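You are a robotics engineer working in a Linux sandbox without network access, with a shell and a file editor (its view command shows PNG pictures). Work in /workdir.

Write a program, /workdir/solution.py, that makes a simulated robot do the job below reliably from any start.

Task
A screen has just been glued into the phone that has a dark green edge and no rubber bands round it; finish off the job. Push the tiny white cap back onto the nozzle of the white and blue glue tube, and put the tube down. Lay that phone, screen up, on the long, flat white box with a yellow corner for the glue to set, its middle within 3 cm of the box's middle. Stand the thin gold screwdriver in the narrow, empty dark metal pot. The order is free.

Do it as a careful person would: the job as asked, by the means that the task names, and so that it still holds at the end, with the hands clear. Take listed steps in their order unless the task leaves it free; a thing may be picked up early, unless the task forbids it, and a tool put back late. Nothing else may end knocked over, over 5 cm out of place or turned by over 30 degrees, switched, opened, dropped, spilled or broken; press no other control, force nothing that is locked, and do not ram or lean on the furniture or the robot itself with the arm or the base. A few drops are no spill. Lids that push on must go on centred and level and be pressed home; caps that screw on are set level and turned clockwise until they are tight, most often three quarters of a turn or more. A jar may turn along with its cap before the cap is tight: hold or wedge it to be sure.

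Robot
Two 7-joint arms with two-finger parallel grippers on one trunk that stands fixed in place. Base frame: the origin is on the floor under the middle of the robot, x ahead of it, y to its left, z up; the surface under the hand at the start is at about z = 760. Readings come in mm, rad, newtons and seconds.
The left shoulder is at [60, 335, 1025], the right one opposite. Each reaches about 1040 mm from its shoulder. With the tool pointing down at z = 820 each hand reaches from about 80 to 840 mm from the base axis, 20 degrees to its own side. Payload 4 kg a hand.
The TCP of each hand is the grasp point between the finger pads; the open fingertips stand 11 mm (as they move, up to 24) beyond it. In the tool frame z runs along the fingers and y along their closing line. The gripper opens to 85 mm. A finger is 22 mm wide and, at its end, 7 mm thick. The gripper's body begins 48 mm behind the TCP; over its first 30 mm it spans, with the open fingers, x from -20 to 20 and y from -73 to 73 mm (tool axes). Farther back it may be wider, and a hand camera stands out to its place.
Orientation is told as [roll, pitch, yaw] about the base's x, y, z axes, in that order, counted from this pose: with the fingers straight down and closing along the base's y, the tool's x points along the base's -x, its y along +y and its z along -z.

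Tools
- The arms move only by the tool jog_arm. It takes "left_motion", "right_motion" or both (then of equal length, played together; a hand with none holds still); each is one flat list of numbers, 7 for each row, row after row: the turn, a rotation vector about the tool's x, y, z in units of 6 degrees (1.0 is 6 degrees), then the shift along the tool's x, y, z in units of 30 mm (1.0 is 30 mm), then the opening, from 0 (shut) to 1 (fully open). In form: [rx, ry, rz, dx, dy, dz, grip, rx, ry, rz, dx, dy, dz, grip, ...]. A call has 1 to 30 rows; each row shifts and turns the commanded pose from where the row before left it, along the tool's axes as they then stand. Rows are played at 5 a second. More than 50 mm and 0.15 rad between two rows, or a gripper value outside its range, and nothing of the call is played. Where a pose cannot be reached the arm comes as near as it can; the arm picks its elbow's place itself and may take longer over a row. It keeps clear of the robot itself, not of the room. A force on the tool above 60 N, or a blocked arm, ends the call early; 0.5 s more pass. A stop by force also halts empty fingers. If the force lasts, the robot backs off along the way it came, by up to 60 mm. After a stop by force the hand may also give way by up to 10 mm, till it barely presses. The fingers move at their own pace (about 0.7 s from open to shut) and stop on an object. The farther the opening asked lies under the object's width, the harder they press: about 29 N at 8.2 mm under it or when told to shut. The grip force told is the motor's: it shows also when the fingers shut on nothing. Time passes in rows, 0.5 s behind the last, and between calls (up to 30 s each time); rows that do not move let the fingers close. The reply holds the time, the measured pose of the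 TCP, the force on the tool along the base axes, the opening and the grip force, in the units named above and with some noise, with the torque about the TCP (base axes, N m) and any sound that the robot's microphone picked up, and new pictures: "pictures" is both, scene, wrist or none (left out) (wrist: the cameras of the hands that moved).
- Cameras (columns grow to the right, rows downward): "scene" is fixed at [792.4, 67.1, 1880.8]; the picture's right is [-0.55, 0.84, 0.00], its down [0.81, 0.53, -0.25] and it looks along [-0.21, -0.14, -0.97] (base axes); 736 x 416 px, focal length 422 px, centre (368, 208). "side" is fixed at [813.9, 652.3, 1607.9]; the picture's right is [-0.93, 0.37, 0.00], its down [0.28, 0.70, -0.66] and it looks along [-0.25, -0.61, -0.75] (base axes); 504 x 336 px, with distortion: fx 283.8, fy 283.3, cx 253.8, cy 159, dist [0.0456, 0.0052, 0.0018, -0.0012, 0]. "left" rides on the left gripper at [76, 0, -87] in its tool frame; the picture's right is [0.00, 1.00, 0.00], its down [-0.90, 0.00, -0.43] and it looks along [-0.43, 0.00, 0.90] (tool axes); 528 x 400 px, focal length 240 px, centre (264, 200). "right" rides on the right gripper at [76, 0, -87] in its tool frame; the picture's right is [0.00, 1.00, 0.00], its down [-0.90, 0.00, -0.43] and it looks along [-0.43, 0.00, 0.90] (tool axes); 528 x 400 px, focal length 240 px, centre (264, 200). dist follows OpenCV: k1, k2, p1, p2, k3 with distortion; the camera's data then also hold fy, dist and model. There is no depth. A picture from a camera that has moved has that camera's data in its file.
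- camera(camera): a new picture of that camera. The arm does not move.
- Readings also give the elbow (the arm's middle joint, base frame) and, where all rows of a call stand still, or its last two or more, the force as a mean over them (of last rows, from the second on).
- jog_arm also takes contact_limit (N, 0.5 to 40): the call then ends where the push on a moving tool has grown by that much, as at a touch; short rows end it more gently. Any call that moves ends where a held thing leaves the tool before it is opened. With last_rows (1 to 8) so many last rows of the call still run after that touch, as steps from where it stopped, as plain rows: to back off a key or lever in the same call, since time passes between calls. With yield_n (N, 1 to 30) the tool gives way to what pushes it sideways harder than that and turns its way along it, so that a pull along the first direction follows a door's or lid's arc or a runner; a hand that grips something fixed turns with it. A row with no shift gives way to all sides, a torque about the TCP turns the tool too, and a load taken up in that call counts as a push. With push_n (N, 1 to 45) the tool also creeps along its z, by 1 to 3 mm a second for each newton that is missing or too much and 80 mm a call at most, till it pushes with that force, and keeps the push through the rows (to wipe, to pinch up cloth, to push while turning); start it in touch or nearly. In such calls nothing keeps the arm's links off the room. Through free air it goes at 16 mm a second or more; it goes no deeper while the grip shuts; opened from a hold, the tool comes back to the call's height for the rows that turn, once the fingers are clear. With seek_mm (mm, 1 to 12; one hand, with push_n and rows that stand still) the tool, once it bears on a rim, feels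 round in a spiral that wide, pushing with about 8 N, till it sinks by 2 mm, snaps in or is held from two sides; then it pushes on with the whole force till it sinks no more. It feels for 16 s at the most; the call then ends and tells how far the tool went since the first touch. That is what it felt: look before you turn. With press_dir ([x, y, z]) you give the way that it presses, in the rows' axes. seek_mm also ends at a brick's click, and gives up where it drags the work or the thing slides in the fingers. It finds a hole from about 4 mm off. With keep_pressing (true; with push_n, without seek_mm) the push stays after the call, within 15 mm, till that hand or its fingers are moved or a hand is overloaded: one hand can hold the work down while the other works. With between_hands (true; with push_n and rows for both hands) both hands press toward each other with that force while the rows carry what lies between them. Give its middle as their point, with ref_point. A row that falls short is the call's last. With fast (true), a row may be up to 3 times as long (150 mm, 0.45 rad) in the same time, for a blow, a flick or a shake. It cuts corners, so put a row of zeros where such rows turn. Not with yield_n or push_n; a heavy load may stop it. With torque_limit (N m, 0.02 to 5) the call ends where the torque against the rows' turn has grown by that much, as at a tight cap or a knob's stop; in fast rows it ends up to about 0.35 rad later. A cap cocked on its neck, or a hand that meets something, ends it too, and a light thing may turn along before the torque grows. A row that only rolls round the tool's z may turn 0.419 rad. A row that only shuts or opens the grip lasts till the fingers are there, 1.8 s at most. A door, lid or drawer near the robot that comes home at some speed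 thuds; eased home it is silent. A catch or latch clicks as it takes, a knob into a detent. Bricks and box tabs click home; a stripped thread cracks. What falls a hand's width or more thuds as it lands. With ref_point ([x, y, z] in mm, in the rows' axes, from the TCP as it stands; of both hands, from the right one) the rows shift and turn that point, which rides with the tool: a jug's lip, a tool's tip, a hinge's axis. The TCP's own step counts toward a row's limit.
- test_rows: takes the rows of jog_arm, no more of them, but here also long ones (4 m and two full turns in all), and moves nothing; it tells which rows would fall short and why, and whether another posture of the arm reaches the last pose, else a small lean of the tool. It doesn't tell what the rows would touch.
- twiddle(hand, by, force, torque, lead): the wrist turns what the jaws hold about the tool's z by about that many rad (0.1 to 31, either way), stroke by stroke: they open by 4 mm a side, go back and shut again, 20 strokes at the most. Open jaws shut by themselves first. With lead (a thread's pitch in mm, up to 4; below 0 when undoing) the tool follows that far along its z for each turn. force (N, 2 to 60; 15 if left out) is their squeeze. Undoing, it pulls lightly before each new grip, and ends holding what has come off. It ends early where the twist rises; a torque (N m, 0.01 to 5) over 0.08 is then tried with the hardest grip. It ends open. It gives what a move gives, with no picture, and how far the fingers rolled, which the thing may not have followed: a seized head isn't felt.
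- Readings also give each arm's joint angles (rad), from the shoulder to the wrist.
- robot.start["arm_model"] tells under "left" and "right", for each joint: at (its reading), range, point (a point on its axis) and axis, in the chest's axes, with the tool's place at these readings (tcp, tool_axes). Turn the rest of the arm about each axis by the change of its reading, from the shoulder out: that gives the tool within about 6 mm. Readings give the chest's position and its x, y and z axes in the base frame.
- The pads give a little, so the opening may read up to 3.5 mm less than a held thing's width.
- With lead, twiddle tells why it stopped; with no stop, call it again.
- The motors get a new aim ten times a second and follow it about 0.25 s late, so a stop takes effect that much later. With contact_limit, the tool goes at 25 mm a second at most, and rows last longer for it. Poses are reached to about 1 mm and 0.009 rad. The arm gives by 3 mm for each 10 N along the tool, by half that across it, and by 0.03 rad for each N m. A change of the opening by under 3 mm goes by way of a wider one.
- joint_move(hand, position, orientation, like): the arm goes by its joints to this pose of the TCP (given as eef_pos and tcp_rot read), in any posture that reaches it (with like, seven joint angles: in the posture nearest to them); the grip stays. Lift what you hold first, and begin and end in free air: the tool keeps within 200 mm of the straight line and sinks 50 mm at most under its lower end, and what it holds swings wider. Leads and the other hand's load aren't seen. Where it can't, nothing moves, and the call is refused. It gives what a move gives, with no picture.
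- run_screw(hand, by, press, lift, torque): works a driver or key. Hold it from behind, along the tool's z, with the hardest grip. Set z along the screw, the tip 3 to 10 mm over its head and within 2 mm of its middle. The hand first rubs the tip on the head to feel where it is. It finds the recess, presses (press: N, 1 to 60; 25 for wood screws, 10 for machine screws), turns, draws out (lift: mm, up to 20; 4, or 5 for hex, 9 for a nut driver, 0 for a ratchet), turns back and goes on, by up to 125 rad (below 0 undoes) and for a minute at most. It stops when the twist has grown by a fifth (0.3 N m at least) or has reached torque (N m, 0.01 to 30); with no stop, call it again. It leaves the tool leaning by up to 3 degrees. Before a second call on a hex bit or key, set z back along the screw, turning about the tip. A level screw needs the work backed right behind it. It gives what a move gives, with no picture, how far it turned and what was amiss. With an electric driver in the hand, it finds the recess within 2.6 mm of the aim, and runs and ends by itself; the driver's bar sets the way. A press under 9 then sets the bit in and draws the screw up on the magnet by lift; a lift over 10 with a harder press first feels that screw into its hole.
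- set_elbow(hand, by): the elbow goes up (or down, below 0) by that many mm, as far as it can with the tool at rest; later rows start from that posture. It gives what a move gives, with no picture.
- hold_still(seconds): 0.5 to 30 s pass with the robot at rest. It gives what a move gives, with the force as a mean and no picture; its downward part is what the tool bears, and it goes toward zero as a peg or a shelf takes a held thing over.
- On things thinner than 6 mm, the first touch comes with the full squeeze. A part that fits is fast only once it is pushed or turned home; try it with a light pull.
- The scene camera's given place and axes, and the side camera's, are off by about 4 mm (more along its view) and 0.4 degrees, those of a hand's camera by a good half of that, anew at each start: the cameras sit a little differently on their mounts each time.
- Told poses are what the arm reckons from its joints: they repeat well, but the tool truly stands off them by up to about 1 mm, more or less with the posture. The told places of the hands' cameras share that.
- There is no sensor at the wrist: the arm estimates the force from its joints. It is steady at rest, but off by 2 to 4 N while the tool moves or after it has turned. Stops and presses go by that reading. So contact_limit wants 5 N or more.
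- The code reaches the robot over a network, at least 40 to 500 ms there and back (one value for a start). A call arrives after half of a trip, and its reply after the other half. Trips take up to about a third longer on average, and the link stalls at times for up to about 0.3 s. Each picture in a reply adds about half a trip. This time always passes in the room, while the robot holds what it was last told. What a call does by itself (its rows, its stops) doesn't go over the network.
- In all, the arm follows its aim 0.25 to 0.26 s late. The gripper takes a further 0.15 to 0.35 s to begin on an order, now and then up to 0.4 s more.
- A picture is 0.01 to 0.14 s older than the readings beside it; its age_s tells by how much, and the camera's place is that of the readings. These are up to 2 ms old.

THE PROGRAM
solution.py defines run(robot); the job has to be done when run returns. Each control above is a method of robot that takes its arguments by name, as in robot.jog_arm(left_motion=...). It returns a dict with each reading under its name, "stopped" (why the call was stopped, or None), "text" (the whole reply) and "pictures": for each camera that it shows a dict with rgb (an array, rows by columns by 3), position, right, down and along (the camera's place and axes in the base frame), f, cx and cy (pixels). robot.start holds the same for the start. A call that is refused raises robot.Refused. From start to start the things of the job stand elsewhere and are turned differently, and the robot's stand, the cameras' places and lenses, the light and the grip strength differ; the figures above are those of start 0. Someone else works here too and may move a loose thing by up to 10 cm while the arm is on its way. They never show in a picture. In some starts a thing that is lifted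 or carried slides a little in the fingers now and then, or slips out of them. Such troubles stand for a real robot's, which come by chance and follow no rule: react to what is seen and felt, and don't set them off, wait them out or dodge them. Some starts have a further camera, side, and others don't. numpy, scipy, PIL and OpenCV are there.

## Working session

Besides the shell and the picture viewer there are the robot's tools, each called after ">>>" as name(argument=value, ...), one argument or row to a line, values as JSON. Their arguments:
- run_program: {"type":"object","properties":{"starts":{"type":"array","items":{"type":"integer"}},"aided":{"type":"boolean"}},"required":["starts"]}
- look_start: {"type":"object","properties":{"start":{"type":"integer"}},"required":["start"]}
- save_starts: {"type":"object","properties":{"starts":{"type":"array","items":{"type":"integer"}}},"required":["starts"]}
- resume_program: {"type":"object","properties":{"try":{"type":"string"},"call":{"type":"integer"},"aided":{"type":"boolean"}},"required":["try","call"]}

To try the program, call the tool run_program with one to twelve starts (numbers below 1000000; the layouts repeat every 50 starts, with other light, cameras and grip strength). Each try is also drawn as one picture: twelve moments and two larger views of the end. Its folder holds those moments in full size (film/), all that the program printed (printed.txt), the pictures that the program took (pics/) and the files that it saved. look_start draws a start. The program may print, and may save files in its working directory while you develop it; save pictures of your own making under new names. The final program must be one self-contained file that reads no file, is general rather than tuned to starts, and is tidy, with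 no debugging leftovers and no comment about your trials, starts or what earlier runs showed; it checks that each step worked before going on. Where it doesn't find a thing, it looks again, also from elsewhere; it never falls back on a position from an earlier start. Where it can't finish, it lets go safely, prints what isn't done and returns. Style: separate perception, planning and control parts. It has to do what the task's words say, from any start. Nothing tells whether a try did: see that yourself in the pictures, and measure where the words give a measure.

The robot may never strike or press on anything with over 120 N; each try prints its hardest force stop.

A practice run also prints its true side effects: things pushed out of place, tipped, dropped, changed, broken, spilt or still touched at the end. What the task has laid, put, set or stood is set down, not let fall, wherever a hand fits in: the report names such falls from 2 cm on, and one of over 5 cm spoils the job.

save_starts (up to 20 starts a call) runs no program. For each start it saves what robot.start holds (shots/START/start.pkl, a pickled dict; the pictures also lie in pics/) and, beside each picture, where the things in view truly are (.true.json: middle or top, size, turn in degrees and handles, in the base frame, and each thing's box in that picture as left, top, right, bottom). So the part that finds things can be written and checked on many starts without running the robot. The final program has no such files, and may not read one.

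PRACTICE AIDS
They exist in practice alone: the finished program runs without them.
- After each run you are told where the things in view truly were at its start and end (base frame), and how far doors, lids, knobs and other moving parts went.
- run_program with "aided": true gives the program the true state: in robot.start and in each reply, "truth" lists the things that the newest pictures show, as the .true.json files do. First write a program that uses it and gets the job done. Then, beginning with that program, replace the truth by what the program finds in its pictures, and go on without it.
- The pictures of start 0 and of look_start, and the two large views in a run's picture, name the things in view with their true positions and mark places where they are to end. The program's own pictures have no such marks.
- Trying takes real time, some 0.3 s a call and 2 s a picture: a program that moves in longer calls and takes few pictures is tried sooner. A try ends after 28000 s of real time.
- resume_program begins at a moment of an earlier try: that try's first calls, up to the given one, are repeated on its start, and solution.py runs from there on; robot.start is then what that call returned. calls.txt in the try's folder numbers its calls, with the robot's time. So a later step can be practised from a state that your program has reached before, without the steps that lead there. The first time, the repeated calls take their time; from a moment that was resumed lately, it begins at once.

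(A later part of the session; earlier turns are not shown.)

```bash
cd /workdir; wc -l src/*.py dev/*.py; ls runs | tail -20
```

```text
    95 src/00_base.py
    95 src/05_things.py
   160 src/10_view.py
    68 src/11_shapes.py
   270 src/12_eyes.py
    34 src/18_bench.py
    87 src/20_kin.py
   393 src/22_plan.py
   128 src/30_control.py
   312 src/40_job.py
     7 dev/crop.py
    62 dev/ctl0.py
    26 dev/e1.py
    21 dev/e2.py
    21 dev/e3.py
    16 dev/e4.py
    14 dev/e5.py
    14 dev/e6.py
    11 dev/h1.py
   136 dev/job0.py
    40 dev/lib0.py
    67 dev/log.py
    63 dev/mock.py
    13 dev/mont.py
    46 dev/pe.py
     8 dev/pk.py
    26 dev/stub.py
     9 dev/summ.py
    17 dev/t1.py
    21 dev/t2.py
    24 dev/tc.py
    31 dev/td.py
     6 dev/tdr.py
    15 dev/th.py
    10 dev/tri.py
    25 dev/truth.py
    11 dev/ts.py
    41 dev/tsr.py
     7 dev/zoom.py
  2450 total
013_start9
014_start14
015_start14
016_start10
016_start12
016_start13
016_start16
016_start17
016_start18
016_start19
016_start2
016_start20
016_start22
016_start24
016_start6
017_start25
017_start26
017_start28
018_start23
019_start8
```

```bash
cd /workdir; cat runs/018_start23/log.txt | head -120; ls runs/018_start23; cat runs/018_start23/calls.txt | head -90
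```

```text
  102 l join [439.8 430.  999.3] gap 85.2 F [-0.9, 0.7, 0.0] q [-0.3  0.1 -0.   1.9 -0.1  0.9  0.3] 
  104 r join [ 440.  -430.3 1000.3] gap 85.2 F [-2.6, -0.1, -2.4] q [-0.4  0.1 -0.1  1.9 -0.1  0.9  0.3] 
SURVEY 
   pic 0 survey scene
  108 l jog_ [623.9 129.7 994.2] gap 85.2 F [-1.0, 1.0, 1.0] q [ 0.4  0.5 -0.1  1.5  0.3  0.8 -0.6] 
   pic 1 survey left
  110 l jog_ [656.3 264.4 990.9] gap 85.2 F [-2.4, -1.9, 0.1] q [ 0.2  0.4  0.1  1.9  0.4  0.2 -0.6] 
   pic 2 survey left
  113 l jog_ [623.9 400.4 993.5] gap 85.2 F [-2.5, 1.1, -0.1] q [-0.4  0.4 -0.4  1.7  0.1  0.7  0. ] 
   pic 3 survey left
  116 l jog_ [439.6 430.  999.8] gap 85.2 F [0.5, 1.0, -0.4] q [-0.6  0.1 -0.4  1.9  0.   0.9  0.3] 
  119 r jog_ [ 624.6 -130.1  993.2] gap 85.2 F [-0.5, -2.0, -1.8] q [ 0.4  0.5 -0.   1.5  0.3  0.8 -0.6] 
   pic 4 survey right
  122 r jog_ [ 657.1 -265.3  990.5] gap 85.2 F [-3.5, 1.3, -0.8] q [ 0.2  0.4  0.1  1.9  0.4  0.2 -0.6] 
   pic 5 survey right
  125 r jog_ [ 623.8 -400.2  994. ] gap 85.2 F [-1.0, 2.5, -2.4] q [-0.4  0.4 -0.4  1.7  0.1  0.7  0. ] 
   pic 6 survey right
  127 r jog_ [ 440.3 -429.8  999. ] gap 85.2 F [-1.9, -0.2, -0.7] q [-0.6  0.1 -0.4  1.9 -0.   0.9  0.3] 
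     . cap_is_on on [692.  30. 768.] err [-0.2  0.8  0. ] yaw 89/88 tilt 6/84 0.1 0.0
   = edge 619.0 capped False potted False missing [] clutter 2 mount {'right': [0.8, 1.0, 3.8], 'left': [0.5, -1.0, -2.8]}
   = box [712. 456. 769.] err [1.6 0.3 0. ] yaw 7/-173 tilt 0/0
   = phone [848.  32. 764.] err [ 0.2 -0.2  0. ] yaw 90/-90 tilt 0/0
   = tube [692.  30. 768.] err [-0.2  0.8  0. ] yaw 89/88 tilt 6/84
   = pot [ 700. -402.  795.] err [-0.5  0.1  0. ] yaw -0/105 tilt 0/0
   = driver [ 865. -119.  764.] err [-0.1 -0.2  0. ] yaw -173/-173 tilt 0/0
   = cap [ 745. -242.  765.] err [ 0.7  0.8 -0.3] yaw 153/-29 tilt 7/93
CAP_TUBE 
INSPECT 
  144 r jog_ [ 713.8 -242.3  827.6] gap 85.2 F [-2.0, 0.9, 0.2] q [ 0.1  0.8 -0.1  1.5  0.4  0.4 -0.5] 
   pic 7 checkcap right
     . find_again cap [ 744. -243.  765.] err [ 0.4  0.2 -0.3] yaw 150/-29 tilt 7/93 0.98 0.54 0.0
PICK cap right lean 5
  155 r jog_ [ 746.4 -243.4  843. ] gap 29.6 F [1.3, 1.3, -1.5] q [ 0.   1.3 -0.8  0.3  0.7  1.7  2.4] 
   pic 8 checkcap right
     . find_again cap [ 743. -243.  765.] err [-1.5  0.3 -0.3] yaw 150/-29 tilt 7/93 0.98 0.52 2.0
  157 r jog_ [ 744.5 -243.   808.2] gap 29.6 F [2.4, 2.3, -2.7] q [-0.   1.3 -0.8  0.4  0.7  1.6  2.3] 
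   pic 9 checkcap right
     . find_again cap [ 742. -242.  765.] err [-1.6  0.7 -0.3] yaw 150/-29 tilt 7/93 0.98 0.52 0.0
  160 r jog_ [ 744.  -243.5  784.2] gap 29.6 F [-0.8, -0.6, 4.4] q [-0.   1.3 -0.8  0.5  0.7  1.5  2.3] 
  162 r jog_ [ 744.7 -244.1  785.1] gap 11.2 F [-0.1, 0.7, 4.6] q [-0.   1.3 -0.8  0.5  0.7  1.5  2.3] 
  163 hold_still
  165 r jog_ [ 743.7 -243.   818. ] gap 11.2 F [-3.2, -2.3, -0.3] q [-0.   1.3 -0.8  0.4  0.7  1.6  2.3]  [cap [-2.  1. -2.] y-114.0 t95]
PUT 
  170 r jog_ [716.6 -62.8 812.7] gap 11.2 F [-1.7, -2.4, 2.7] q [ 0.2  1.2 -0.5  0.7  0.5  1.3  0.2]  [cap [-2. -0. -1.] y141.0 t96]
  172 r jog_ [716.4 -62.6 785. ] gap 11.2 F [-1.6, -0.4, 4.1] q [ 0.2  1.2 -0.5  0.7  0.5  1.2  0.2]  [cap [-2. -0. -2.] y141.0 t96]
  174 r jog_ [716.5 -62.4 784.4] gap 30.4 F [-0.9, 0.2, 0.6] q [ 0.2  1.2 -0.6  0.7  0.5  1.2  0.2] 
  176 r jog_ [716.7 -62.  843.6] gap 30.4 F [-3.6, -0.4, -2.9] q [ 0.2  1.2 -0.6  0.6  0.5  1.3  0.2] 
INSPECT 
  180 r jog_ [687.9 -60.3 827.3] gap 84.8 F [-1.0, -0.1, 0.6] q [ 0.4  0.9 -0.2  1.4  0.6  0.6 -1. ] 
   pic 10 checkcap right
     . find_again cap [716. -62. 765.] err [-0.1 -0.8 -0.3] yaw 50/-124 tilt 7/107 0.97 0.41 2.83
PICK tube left lean 15
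  189 r jog_ [ 439.2 -430.1 1000.6] gap 84.8 F [-2.3, 1.3, -0.7] q [-0.7  0.1 -0.5  1.9  0.   0.9  0.3] 
  193 l jog_ [692.5  44.4 845.2] gap 56.4 F [0.1, -1.5, 0.1] q [ 0.1  1.1 -0.7  0.8  0.4  1.2  1.1] 
   pic 11 checktube left
     . find_again tube [692.  31. 768.] err [-0.2  2.   0. ] yaw 89/88 tilt 6/84 0.81 0.55 2.83
  195 l jog_ [692.   46.  810.8] gap 56.4 F [-1.0, -0.7, 1.2] q [ 0.1  1.2 -0.7  0.8  0.4  1.2  1.1] 
   pic 12 checktube left
     . find_again tube [691.  31. 768.] err [-0.6  2.2  0. ] yaw 89/88 tilt 6/84 0.78 0.51 2.0
  198 l jog_ [692.2  45.3 785.1] gap 56.4 F [2.4, -0.5, -0.8] q [ 0.1  1.2 -0.7  0.9  0.4  1.1  1.1] 
  200 l jog_ [692.2  45.5 785.4] gap 35.2 F [0.6, -0.4, -0.4] q [ 0.1  1.2 -0.7  0.9  0.4  1.1  1.1] 
  202 l jog_ [691.9  44.8 820.1] gap 35.2 F [1.1, 0.3, -2.9] q [ 0.1  1.2 -0.7  0.8  0.4  1.2  1.1]  [tube [1. 1. 0.] y178.0 t84]
  212 l jog_ [729.8  86.5 876.5] gap 34.8 F [3.5, 0.7, -3.0] q [ 0.1  1.1 -0.3  0.7 -0.2  1.3 -1.7]  [tube [ 2. -1.  0.] y-5.0 t45]
PICK cap right lean 45
  216 r jog_ [709.8 -69.3 842.4] gap 30.0 F [1.1, 0.4, 0.0] q [-0.2  1.  -0.7  1.6  0.4  0.1  0.4]  [tube [ 2. -1.  0.] y-5.0 t45]
   pic 13 checkcap right
     . find_again cap [715. -61. 765.] err [-0.9 -0.1 -0.3] yaw 48/-124 tilt 7/107 0.93 0.37 2.83
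  219 r jog_ [708.2 -67.6 807.6] gap 30.0 F [-0.5, 1.3, -0.8] q [-0.2  1.  -0.7  1.6  0.4  0.   0.4]  [tube [ 2. -1.  0.] y-5.0 t45]
   pic 14 checkcap right
     . find_again cap [715. -61. 765.] err [-0.7 -0.3 -0.3] yaw 49/-124 tilt 7/107 0.94 0.27 2.83
  221 r jog_ [709.4 -68.8 784.4] gap 30.0 F [-2.9, -2.4, 5.9] q [-0.2  1.1 -0.6  1.6  0.4 -0.   0.4]  [tube [ 2. -1.  0.] y-5.0 t45]
  224 r jog_ [709.5 -68.1 784.5] gap 10.8 F [-2.4, 0.0, 5.1] q [-0.2  1.1 -0.7  1.6  0.5 -0.   0.4]  [tube [ 2. -1.  0.] y-5.0 t45]
  226 r jog_ [708.8 -68.4 818. ] gap 10.8 F [-2.8, -0.3, -0.1] q [-0.2  1.  -0.7  1.6  0.4  0.   0.4]  [tube [ 2. -1.  0.] y-5.0 t45] [cap [-0.  0.  0.] y145.0 t106]
   pic 15 regard_loadcap right
     . find_held cap [715. -62. 798.] err [-0.3  0.3  0.2] yaw 49/-125 tilt 7/106 0.35
  231 r jog_ [602.5 -79.3 873.3] gap 10.8 F [-0.5, -1.1, 1.7] q [ 0.3  1.2 -0.2  0.5 -0.1  1.8 -0.7]  [tube [ 2. -1.  0.] y-5.0 t45] [cap [ 1.  0. -1.] y54.0 t35]
  235 r jog_ [729.5 -18.9 928. ] gap 10.8 F [0.2, 0.0, -0.2] q [-0.2  1.5 -0.7  0.7 -1.   1.4 -1. ]  [tube [ 2. -1. -0.] y-5.0 t45] [cap [ 1.  0. -1.] y-15.0 t36]
   pic 16 regard_loadtube left
     . find_held tube [730.  86. 854.] err [ 0.8 -1.7  0.7] yaw -90/-95 tilt 45/45 0.43
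  237 r jog_ [729.6   5.3 907.9] gap 10.8 F [1.4, -0.2, 0.7] q [-0.1  1.6 -0.7  0.7 -1.1  1.3 -1. ]  [tube [-1. -1.  1.] y-5.0 t45] [cap [ 1. -0. -0.] y-16.0 t35]
  239 r jog_ [729.9  15.6 897.1] gap 10.8 F [2.7, -3.3, 1.2] q [-0.1  1.6 -0.7  0.7 -1.1  1.3 -1. ]  [tube [-1. -1.  1.] y-5.0 t45] [cap [ 1. -0. -0.] y-16.0 t35]
  242 r jog_ [731.6  38.1 875. ] gap 10.8 F [0.9, 0.5, 1.6] q [-0.1  1.6 -0.7  0.6 -1.1  1.3 -1. ]  [tube [-1. -1.  1.] y-4.0 t46] [cap [ 1. -0. -1.] y-16.0 t36] stopped in row 9 (right hand): the force on the tool changed by as much as was asked; the commanded pose now lies on the row's line, as far along as t
HOLDS 
  243 r jog_ [730.3  35.8 876.6] gap 10.8 F [2.7, 0.1, -1.2] q [-0.1  1.6 -0.7  0.6 -1.1  1.3 -1. ]  [tube [-1.  0.  1.] y-4.0 t46] [cap [ 0.  0. -0.] y-16.0 t36]
  244 hold_still
  246 r jog_ [730.9  37.5 874.8] gap 10.8 F [1.1, -1.9, 3.8] q [-0.1  1.6 -0.7  0.6 -1.1  1.3 -1. ]  [tube [-1. -0.  1.] y-4.0 t47] [cap [ 1. -0. -0.] y-16.0 t36]
HOLDS False []
  249 r jog_ [728.3 -12.1 926.1] gap 10.8 F [-2.0, -1.0, 0.5] q [-0.2  1.5 -0.7  0.8 -1.   1.3 -1. ]  [tube [-0. -0.  1.] y-4.0 t47] [cap [ 1.  0. -1.] y-15.0 t35]
  250 l jog_ [729.8  85.7 877.4] gap 34.8 F [2.5, -0.2, -2.3] q [ 0.1  1.1 -0.3  0.7 -0.2  1.3 -1.7]  [tube [-1. -1.  1.] y-5.0 t45] [cap [ 0.  0. -1.] y-15.0 t35]
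  254 r jog_ [602.4 -76.  872. ] gap 10.8 F [-3.5, -1.2, 2.1] q [ 0.3  1.2 -0.2  0.5 -0.1  1.8 -0.7]  [tube [-1. -1.  1.] y-5.0 t45] [cap [ 1. -1. -0.] y54.0 t35]
  259 r jog_ [707.5 -68.8 817.1] gap 10.8 F [-4.4, 0.0, 1.1] q [-0.2  1.  -0.7  1.6  0.5  0.1  0.4]  [tube [-0.  0.  1.] y-5.0 t46] [cap [ 1. -0. -0.] y144.0 t105]
   pic 17 regard_loadcap right
     . find_held cap [713. -63. 796.] err [ 0.  -0.5 -0.7] yaw 49/-126 tilt 7/105 0.32
  264 r jog_ [600.5 -80.  871.7] gap 10.4 F [-2.2, -2.3, -0.2] q [ 0.2  1.2 -0.2  0.5 -0.1  1.8 -0.7]  [tube [-0. -1.  0.] y-5.0 t46] [cap [ 2. -0. -2.] y54.0 t34]
  265 r jog_ [584.9 -72.8 881.5] gap 0.0 F [-2.5, -2.1, 3.0] q [ 0.2  1.2 -0.2  0.5 -0.3  1.9 -0.9]  [tube [-1.  0.  1.] y-5.0 t46] heard: thud stopped in row 6 (right hand): the held thing left the tool; the commanded pose is now the measured one
RECOVER the cap is not in the fingers
  269 r jog_ [ 440.8 -429.6  998.8] gap 0.0 F [-3.9, -0.1, 0.8] q [-0.5  0.1 -0.2  1.9 -0.   0.9  0.3]  [tube [-1. -1.  1.] y-5.0 t46] heard: thud
  271 r jog_ [ 440.8 -429.7  998.8] gap 85.2 F [-3.6, 0.7, 1.8] q [-0.5  0.1 -0.2  1.9 -0.   0.9  0.3]  [tube [-0. -1.  0.] y-5.0 t46]
PUT 
  276 l jog_ [693.6  81.6 858.3] gap 34.8 F [1.9, 0.9, -2.2] q [ 0.3  1.2 -0.3  0.5  0.2  1.6 -0.4]  [tube [-1. -1.  1.] y-96.0 t66]
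  280 l jog_ [691.3  66.5 812.3] gap 33.2 F [0.9, -0.8, -1.0] q [ 0.   1.2 -0.7  0.9  0.4  1.1  1.1]  [tube [-1.  0.  3.] y178.0 t85]
  282 l jog_ [691.3  66.2 788.5] gap 33.2 F [-1.2, 0.8, -0.6] q [ 0.   1.2 -0.7  0.9  0.4  1.1  1.1]  [tube [-2.  1.  3.] y178.0 t86] stopped in row 8 (left hand): the force on the tool changed by as much as was asked; the commanded pose now lies on the row's line, as far along as th
  284 l jog_ [691.3  66.2 788.6] gap 56.0 F [-1.2, 1.5, -1.1] q [ 0.   1.2 -0.7  0.9  0.4  1.1  1.1] 
  286 l jog_ [691.5  65.9 848.6] gap 56.0 F [-1.0, 1.8, -2.9] q [ 0.   1.1 -0.7  0.8  0.4  1.2  1.1] 
  291 l jog_ [ 440.   429.9 1000.3] gap 56.0 F [-0.4, 1.5, -2.7] q [-0.6  0.1 -0.4  1.9 -0.   0.9  0.3] 
  293 l jog_ [ 440.1  429.7 1000.3] gap 84.8 F [-0.3, 1.9, -2.9] q [-0.6  0.1 -0.4  1.9  0.   0.9  0.3] 
SURVEY 
  296 l jog_ [618.  179.7 983.7] gap 85.2 F [-1.7, 3.2, -0.9] q [ 0.1  0.4 -0.3  1.6  0.5  0.7 -0.7] 
   pic 18 survey left
  298 l jog_ [650.8 315.6 980. ] gap 85.2 F [-1.6, 1.9, -0.4] q [-0.1  0.4 -0.2  1.9  0.6  0.1 -0.6] 
   pic 19 survey left
  301 l jog_ [617.8 449.9 983.1] gap 85.2 F [-2.1, 2.1, -0.1] q [-0.7  0.5 -0.7  1.6  0.4  0.7 -0.1] 
   pic 20 survey left
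  304 l jog_ [439.9 429.5 999.7] gap 85.2 F [0.5, 2.5, -1.2] q [-1.   0.2 -0.8  1.9  0.1  0.9  0.2] 
  307 l join [440.  430.4 999.7] gap 85.2 F [-1.2, 2.9, -2.0] q [-0.3  0.1 -0.   1.9 -0.1  0.9  0.3] 
  310 r jog_ [ 617.9 -180.1  983.6] gap 85.2 F [-3.6, -1.8, 1.8] q [ 0.2  0.4 -0.2  1.6  0.3  0.7 -0.6] 
   pic 21 survey right
  313 r jog_ [ 650.3 -314.6  979.8] gap 85.2 F [-4.8, -2.7, 1.0] q [-0.   0.4 -0.1  1.9  0.4  0.1 -0.5] 
   pic 22 survey right
  316 r jog_ [ 618.1 -449.5  983.2] gap 85.2 F [-3.7, -0.8, 0.3] q [-0.7  0.5 -0.6  1.6  0.2  0.7  0. ] 
000_survey_scene.pkl
001_survey_left.pkl
002_survey_left.pkl
003_survey_left.pkl
004_survey_right.pkl
005_survey_right.pkl
006_survey_right.pkl
007_checkcap_right.pkl
008_checkcap_right.pkl
009_checkcap_right.pkl
010_checkcap_right.pkl
011_checktube_left.pkl
012_checktube_left.pkl
013_checkcap_right.pkl
014_checkcap_right.pkl
015_regard_loadcap_right.pkl
016_regard_loadtube_left.pkl
017_regard_loadcap_right.pkl
018_survey_left.pkl
019_survey_left.pkl
020_survey_left.pkl
021_survey_right.pkl
022_survey_right.pkl
023_survey_right.pkl
024_survey_left.pkl
025_survey_left.pkl
026_survey_left.pkl
027_survey_right.pkl
028_survey_right.pkl
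029_survey_right.pkl
030_survey_left.pkl
031_survey_left.pkl
032_survey_left.pkl
033_survey_right.pkl
034_survey_right.pkl
035_survey_right.pkl
036_survey_left.pkl
037_survey_left.pkl
038_survey_left.pkl
039_survey_right.pkl
040_survey_right.pkl
041_survey_right.pkl
042_survey_left.pkl
043_survey_left.pkl
044_survey_left.pkl
045_survey_right.pkl
046_survey_right.pkl
047_survey_right.pkl
048_survey_left.pkl
049_survey_left.pkl
050_survey_left.pkl
051_survey_right.pkl
052_survey_right.pkl
053_survey_right.pkl
054_survey_left.pkl
055_survey_left.pkl
056_survey_left.pkl
057_survey_right.pkl
058_survey_right.pkl
059_survey_right.pkl
060_survey_left.pkl
061_survey_left.pkl
062_survey_left.pkl
063_survey_right.pkl
064_survey_right.pkl
065_survey_right.pkl
066_survey_left.pkl
067_survey_left.pkl
068_survey_left.pkl
069_survey_right.pkl
070_survey_right.pkl
071_survey_right.pkl
072_checkdriver_right.pkl
073_checkdriver_right.pkl
074_checkdriver_right.pkl
075_checkdriver_right.pkl
076_regard_loaddriver_right.pkl
077_regard_loaddriver_right.pkl
078_regard_loaddriver_right.pkl
079_stand_driver_right.pkl
080_survey_left.pkl
081_survey_left.pkl
082_survey_left.pkl
083_survey_right.pkl
084_survey_right.pkl
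085_survey_right.pkl
086_survey_left.pkl
087_survey_left.pkl
088_survey_left.pkl
089_survey_right.pkl
090_survey_right.pkl
091_survey_right.pkl
092_survey_left.pkl
093_survey_left.pkl
094_survey_left.pkl
095_survey_right.pkl
096_survey_right.pkl
097_survey_right.pkl
098_checkphone_left.pkl
099_checkphone_left.pkl
100_regard_loadphone_left.pkl
101_survey_left.pkl
102_survey_left.pkl
103_survey_left.pkl
104_survey_right.pkl
105_survey_right.pkl
106_survey_right.pkl
107_survey_left.pkl
108_survey_left.pkl
109_survey_left.pkl
110_survey_right.pkl
111_survey_right.pkl
112_survey_right.pkl
113_survey_left.pkl
114_survey_left.pkl
115_survey_left.pkl
116_survey_right.pkl
117_survey_right.pkl
118_survey_right.pkl
119_checkphone_left.pkl
120_survey_left.pkl
121_survey_left.pkl
122_survey_left.pkl
123_survey_right.pkl
124_survey_right.pkl
125_survey_right.pkl
126_survey_left.pkl
127_survey_left.pkl
128_survey_left.pkl
129_survey_right.pkl
130_survey_right.pkl
131_survey_right.pkl
132_survey_left.pkl
133_survey_left.pkl
134_survey_left.pkl
135_survey_right.pkl
136_survey_right.pkl
137_survey_right.pkl
138_checkphone_left.pkl
139_checkphone_left.pkl
140_regard_loadphone_left.pkl
141_survey_left.pkl
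142_survey_left.pkl
143_survey_left.pkl
144_survey_right.pkl
145_survey_right.pkl
146_survey_right.pkl
147_survey_left.pkl
148_survey_left.pkl
149_survey_left.pkl
150_survey_right.pkl
151_survey_right.pkl
152_survey_right.pkl
153_survey_left.pkl
154_survey_left.pkl
155_survey_left.pkl
156_survey_right.pkl
157_survey_right.pkl
158_survey_right.pkl
159_survey_left.pkl
160_survey_left.pkl
161_survey_left.pkl
162_survey_right.pkl
163_survey_right.pkl
164_survey_right.pkl
165_survey_left.pkl
166_survey_left.pkl
167_survey_left.pkl
168_survey_right.pkl
169_survey_right.pkl
170_survey_right.pkl
171_survey_left.pkl
172_survey_left.pkl
173_survey_left.pkl
174_survey_right.pkl
175_survey_right.pkl
176_survey_right.pkl
177_survey_left.pkl
178_survey_left.pkl
179_survey_left.pkl
180_survey_right.pkl
181_survey_right.pkl
182_survey_right.pkl
183_survey_left.pkl
184_survey_left.pkl
185_survey_left.pkl
186_survey_right.pkl
187_survey_right.pkl
188_survey_right.pkl
189_survey_left.pkl
190_survey_left.pkl
191_survey_left.pkl
192_survey_right.pkl
193_survey_right.pkl
194_survey_right.pkl
calls.txt
film
film.png
log.txt
pics
printed.txt
solution.py
1 7.1 s joint_move
2 14.3 s joint_move
3 14.5 s camera
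4 18.0 s jog_arm
5 18.2 s camera
6 20.6 s jog_arm
7 20.8 s camera
8 23.3 s jog_arm
9 23.5 s camera
10 26.1 s jog_arm
11 29.5 s jog_arm
12 29.7 s camera
13 32.1 s jog_arm
14 32.4 s camera
15 34.8 s jog_arm
16 35.0 s camera
17 37.7 s jog_arm
18 42.8 s jog_arm
19 43.0 s camera
20 44.9 s jog_arm
21 45.1 s camera
22 47.6 s jog_arm
23 49.3 s jog_arm
24 51.4 s jog_arm
25 58.4 s jog_arm
26 62.2 s jog_arm
27 62.4 s camera
28 64.2 s jog_arm
29 64.5 s camera
30 66.9 s jog_arm
31 68.7 s jog_arm
32 70.8 s jog_arm
33 74.7 s jog_arm
34 77.0 s jog_arm
35 81.2 s jog_arm
36 85.3 s jog_arm
37 87.8 s jog_arm
38 89.7 s jog_arm
39 91.8 s jog_arm
40 96.2 s jog_arm
41 98.1 s jog_arm
42 101.2 s joint_move
43 102.1 s joint_move
44 104.0 s joint_move
45 104.2 s camera
46 107.7 s jog_arm
47 108.0 s camera
48 110.4 s jog_arm
49 110.6 s camera
50 113.1 s jog_arm
51 113.3 s camera
52 115.9 s jog_arm
53 119.2 s jog_arm
54 119.5 s camera
55 121.9 s jog_arm
56 122.1 s camera
57 124.6 s jog_arm
58 124.8 s camera
59 127.4 s jog_arm
60 144.0 s jog_arm
61 144.2 s camera
62 154.9 s jog_arm
63 155.2 s camera
64 157.1 s jog_arm
65 157.3 s camera
66 159.9 s jog_arm
67 162.0 s jog_arm
68 163.2 s hold_still
69 165.3 s jog_arm
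70 169.9 s jog_arm
71 172.3 s jog_arm
72 174.0 s jog_arm
73 176.2 s jog_arm
74 179.7 s jog_arm
75 179.9 s camera
76 188.6 s jog_arm
77 192.9 s jog_arm
78 193.2 s camera
79 195.1 s jog_arm
80 195.3 s camera
81 197.9 s jog_arm
82 199.6 s jog_arm
83 201.7 s jog_arm
84 212.3 s jog_arm
85 216.5 s jog_arm
86 216.7 s camera
87 218.6 s jog_arm
88 218.8 s camera
89 221.4 s jog_arm
90 223.7 s jog_arm
```

```bash
cd /workdir; cat src/00_base.py src/05_things.py src/18_bench.py src/20_kin.py
```

```text
"""Finish a phone repair: cap the glue tube, stand the screwdriver in its pot, lay the phone on its box.

Lengths are in mm and angles in radians. Poses are 4 x 4 matrices, in the base frame unless named otherwise.
The file has four parts: perception, planning, control and the job that strings them together.
"""
import copy
import functools
import itertools
import re
from dataclasses import dataclass, field, replace

import cv2
import numpy as np
from scipy import ndimage, optimize, spatial
from scipy.spatial.transform import Rotation, Slerp

BENCH_Z = 760.0
SIDES = ("left", "right")
OUTWARD = {"left": 1, "right": -1}
X, Y, Z = np.eye(3)
TOOL_DOWN = np.diag([-1.0, 1.0, -1.0])
FULL_GAP = 85.0
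CAMERA_MOUNT = np.array([76.0, 0.0, -87.0])
CAMERA_AXIS = np.array([-0.43, 0.0, 0.9])


class Trouble(Exception):
    """A step did not work out."""


class Slip(Trouble):
    """A thing has left the fingers."""

    def __init__(self, thing):
        super().__init__(f"the {thing.name} is not in the fingers")
        self.thing = thing


def unit(v):
    v = np.asarray(v, float)
    return v / np.linalg.norm(v, axis=-1, keepdims=True)


def turn(axis, angle):
    return Rotation.from_rotvec(unit(axis) * angle).as_matrix()


def turn_vector(rotation):
    return Rotation.from_matrix(rotation).as_rotvec()


def heading(yaw):
    return np.array([np.cos(yaw), np.sin(yaw), 0.0])


def wrap(angle, period=2 * np.pi):
    return (angle + period / 2) % period - period / 2


def frame(position, rotation=np.eye(3)):
    pose = np.eye(4)
    pose[:3, :3], pose[:3, 3] = rotation, position
    return pose


def axes_from(z, x):
    """The rotation with this z axis whose x axis comes nearest to the given one."""
    z = unit(z)
    x = unit(x - z * (x @ z))
    return np.column_stack([x, np.cross(z, x), z])


def shifted(pose, by):
    return frame(pose[:3, 3] + by, pose[:3, :3])


def apply(pose, points):
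    return np.asarray(points, float) @ pose[:3, :3].T + pose[:3, 3]


def between(a, b, share):
    step = Rotation.from_rotvec(share * turn_vector(a[:3, :3].T @ b[:3, :3])).as_matrix()
    return frame(a[:3, 3] + share * (b[:3, 3] - a[:3, 3]), a[:3, :3] @ step)


def pose_gap(a, b):
    """Distance and angle between two poses."""
    return np.linalg.norm(a[:3, 3] - b[:3, 3]), np.linalg.norm(turn_vector(a[:3, :3].T @ b[:3, :3]))


def finger_reach(gap):
    """How far the fingertips stand beyond the TCP at this opening."""
    return float(np.interp(gap, [0, 9, 20, 40, 60, 74.5, 85], [23.9, 24.3, 24.1, 22.6, 19.0, 15.3, 11.0]))


# Length, width and height of each thing. Its x axis runs along its length: to the nozzle, the tip or the mouth.
SIZES = {"tube": (102, 42, 24), "cap": (18, 11, 11), "driver": (100, 8, 8),
         "phone": (158, 74, 8), "box": (190, 95, 18), "pot": (32, 32, 70)}
# A tapering thing lies with its x axis rising by this angle and its middle at this height.
TAPERS = {"tube": (np.radians(6), 8.0), "cap": (np.radians(7), 4.7)}
POT_FLOOR = 3.0


@dataclass
class Thing:
    name: str
    pose: np.ndarray
    size: tuple

    @classmethod
    def lying(cls, name, place, yaw, base=BENCH_Z):
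        size, rotation = SIZES[name], turn(Z, yaw)
        height = size[2] / 2
        if name in TAPERS:
            rise, height = TAPERS[name]
            rotation = rotation @ turn(Y, -rise)
        return cls(name, frame([place[0], place[1], base + height], rotation), size)

    @classmethod
    def standing(cls, name, place, yaw=0.0, base=BENCH_Z):
        size = SIZES[name]
        return cls(name, frame([place[0], place[1], base + size[0] / 2], turn(Z, yaw) @ turn(Y, np.pi / 2)), size)

    def resting(self, place, yaw):
        """The same thing, the same way up, elsewhere on the bench."""
        return (Thing.standing if self.upright else Thing.lying)(self.name, place, yaw)

    def at(self, pose):
        return Thing(self.name, pose, self.size)

    @property
    def centre(self):
        return self.pose[:3, 3]

    @property
    def axis(self):
        return self.pose[:3, 0]

    @property
    def front(self):
        return self.centre + self.axis * self.size[0] / 2

    @property
    def yaw(self):
        return np.arctan2(-self.pose[0, 1], self.pose[1, 1])

    @property
    def upright(self):
        return abs(self.axis[2]) > 0.7

    @property
    def raised(self):
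        """Whether it rests, wholly or in part, on something else than the bench."""
        return self.centre[2] > self.resting(self.centre, self.yaw).centre[2] + 0.5

    def corners(self):
        return apply(self.pose, np.array(list(itertools.product((-0.5, 0.5), repeat=3))) * self.size)

    def points(self):
        grid = [np.linspace(-s / 2, s / 2, 2 + int(s / 12)) for s in self.size]
        return apply(self.pose, np.array(list(itertools.product(*grid))))

    def distance(self, points):
        outside = np.abs((points - self.centre) @ self.pose[:3, :3]) - np.array(self.size) / 2
        return np.linalg.norm(np.maximum(outside, 0), axis=-1) + np.minimum(outside.max(-1), 0)


def cap_seat(tube_pose):
    """The pose of the cap when it sits on the tube."""
    return tube_pose @ frame([(SIZES["tube"][0] + SIZES["cap"][0]) / 2, 0, 0], turn(Z, np.pi))


def hand_parts(gap):
    """The hand as prisms in the tool frame, each given by two rectangles (x from, x to, y from, y to, z).

    The first two are the finger pads.
    """
    tip, half = finger_reach(gap), gap / 2
    knuckle = 46 + 27 * gap / FULL_GAP
    finger = [[(-11, 11, half, half + 7.5, tip), (-11, 11, half, half + 7.5, tip - 38)],
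              [(-9, 9, half + 7, half + 12, tip - 9), (-11, 11, half + 7, half + 18, tip - 38)],
              [(-19, 19, half + 2, half + 21, tip - 38), (-20, 20, 8, knuckle, -62)]]
    parts = [[(a, b, s * c, s * d, z) for a, b, c, d, z in part] for part in finger for s in (1, -1)]
    for rectangle, near, far in [((-20, 20, -knuckle, knuckle), -57, -78), ((-34, 34, -34, 34), -78, -310),
                                 ((38, 101, -14, 14), -76, -112), ((38, 87, -48, 48), -137, -165),
                                 ((-58, -38, -15, 15), -77, -115)]:
        parts.append([(*rectangle, near), (*rectangle, far)])
    return [np.array([[[(x, y, r[4]) for y in r[2:4]] for x in r[:2]] for r in part], float) for part in parts]


@dataclass
class Bench:
    """What is known of the bench: the x of its near edge, the job's things and other things."""
    near_edge: float = 0.0
    things: dict = field(default_factory=dict)
    clutter: list = field(default_factory=list)
    capped: bool = False
    potted: bool = False
    DEPTH = 272.0

    def __getitem__(self, name):
        if name not in self.things:
            raise Trouble(f"the {name} was not found")
        return self.things[name]

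    @property
    def missing(self):
        stowed = {"cap": self.capped, "driver": self.potted}
        return [name for name in SIZES if name not in self.things and not stowed.get(name)]

    def distance(self, points, ignore=()):
        others = [thing for name, thing in self.things.items() if name not in ignore] + self.clutter
        if self.potted and "pot" in self.things:
            others.append(Thing("handle", shifted(self["pot"].pose, Z * 53), (48, 48, 36)))
        return min([np.inf] + [thing.distance(points).min() for thing in others])

    def has_room(self, thing, space, margin=28.0):
        """Whether a thing would lie this far from all others and, with a margin, that far within the bench."""
        points = thing.points()
        depth = points[:, 0] - self.near_edge
        inside = depth.min() > 22 and (not margin or depth.max() < self.DEPTH - margin)
        return inside and self.distance(points, [thing.name]) > space


# ======================================================================================================
# Planning
# ======================================================================================================

class Kinematics:
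    """Forward and inverse kinematics of one arm, for many poses at once."""

    REST = np.array([0.0, 0.8, 0.0, 1.1, 0.0, 1.2, 0.0])
    LEAST_BEND = 0.33

    def __init__(self, model, chest):
        self.at = np.array(model["at"])
        self.limits = np.array(model["range"])
        self.limits[3, 0] = self.LEAST_BEND - 0.1
        self.points = apply(chest, model["point"])
        self.axes = unit(np.array(model["axis"]) @ chest[:3, :3].T)
        tool_axes = np.array(model["tool_axes"])
        self.tool = chest @ frame(model["tcp"], axes_from(tool_axes[2], tool_axes[0]))
        self.shoulder = self.points[1]

    def forward(self, joints):
        """Tool poses, and the points and axes of the joints, for rows of joint angles."""
        moved = np.tile(np.eye(4), (len(joints), 1, 1))
        points, axes = [], []
        for point, axis, angles in zip(self.points, self.axes, (joints - self.at).T):
            points.append(moved[:, :3, :3] @ point + moved[:, :3, 3])
            axes.append(moved[:, :3, :3] @ axis)
            step = np.tile(np.eye(4), (len(joints), 1, 1))
            step[:, :3, :3] = Rotation.from_rotvec(np.outer(angles, axis)).as_matrix()
            step[:, :3, 3] = point - step[:, :3, :3] @ point
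            moved = moved @ step
        return moved @ self.tool, np.stack(points, 1), np.stack(axes, 1)

    def solve(self, targets):
        """Joint angles with the elbow up, and how far they stay from their limits (below 0: out of reach)."""
        targets = np.asarray(targets).reshape(-1, 4, 4)
        joints = np.tile(self.REST, (len(targets), 1))
        for _ in range(30):
            tool, points, axes = self.forward(joints)
            error = np.hstack([(targets[:, :3, 3] - tool[:, :3, 3]) / 300,
                               turn_vector(targets[:, :3, :3] @ tool[:, :3, :3].transpose(0, 2, 1))])
            jacobian = np.concatenate([np.cross(axes, tool[:, None, :3, 3] - points) / 300, axes], 2)
            normal = jacobian @ jacobian.transpose(0, 2, 1) + np.diag([1e-4, 1e-4, 1, 1e-4, 1e-4, 1e-4, 1e-4])
            pull = (jacobian @ error[:, :, None])[:, :, 0]
            pull[:, 2] -= joints[:, 2]
            step = np.linalg.solve(normal, pull[:, :, None])[:, :, 0]
            step /= np.maximum(1, np.abs(step[:, :6]).max(1, keepdims=True) / 0.4)
            joints += step
            joints[:, :6] = np.clip(joints[:, :6], *self.limits[:6].T)
            joints[:, 6] = wrap(joints[:, 6])
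        margin = np.minimum(joints - self.limits[:, 0], self.limits[:, 1] - joints).min(1) - 0.1
        margin[np.linalg.norm(error, axis=1) > 0.004] = -1
        return joints, margin

    def yaw_between(self, start, end):
        """The turn about the vertical that the tool makes when the joints go straight from start to end."""
        tool = self.forward(np.linspace(start, end, 25))[0][:, :3, :3]
        return turn_vector(tool[1:] @ tool[:-1].transpose(0, 2, 1))[:, 2].sum()


def straight_path(start, end, yaw_hint=0.0):
    """Poses along a straight line, turning about the vertical in the sense that is nearest to the hint."""
    _, _, qz, qw = Rotation.from_matrix(end[:3, :3] @ start[:3, :3].T).as_quat()
    yaw = yaw_hint + wrap(2 * np.arctan2(qz, qw) - yaw_hint)
    lean = turn_vector(turn(Z, -yaw) @ end[:3, :3] @ start[:3, :3].T)
    way = end[:3, 3] - start[:3, 3]
    count = 1 + int(max(np.linalg.norm(way) / 30, np.hypot(yaw, np.linalg.norm(lean)) / 0.13))
    return [frame(start[:3, 3] + way * s, turn(Z, yaw * s) @ Rotation.from_rotvec(lean * s).as_matrix() @ start[:3, :3])
            for s in np.linspace(0, 1, count + 1)]


def timed(path, step):
    """The path as runs of up to 30 rows, each of which speeds up and slows down gently."""
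    gaps = np.array([pose_gap(a, b) for a, b in zip(path, path[1:])])
    progress = np.concatenate([[0], np.cumsum(np.maximum(gaps[:, 0] / step, gaps[:, 1] / 0.13) + 1e-6)])
    turning = Slerp(progress, Rotation.from_matrix(np.array(path)[:, :3, :3]))
    bounds = np.linspace(0, progress[-1], 2 + int(progress[-1] / 25))
    runs = []
    for first, last in zip(bounds, bounds[1:]):
        count = int(np.ceil(last - first + min(3, 2 * np.sqrt(last - first))))
        speeds = np.minimum(np.minimum(np.arange(count), np.arange(count)[::-1]) + 1, 4)
        stations = np.minimum(first + (last - first) * np.cumsum([*speeds, 0]) / speeds.sum(), last)
        places = np.column_stack([np.interp(stations, progress, row) for row in np.array(path)[:, :3, 3].T])
        runs.append([frame(*pose) for pose in zip(places, turning(stations).as_matrix())])
    return runs
```

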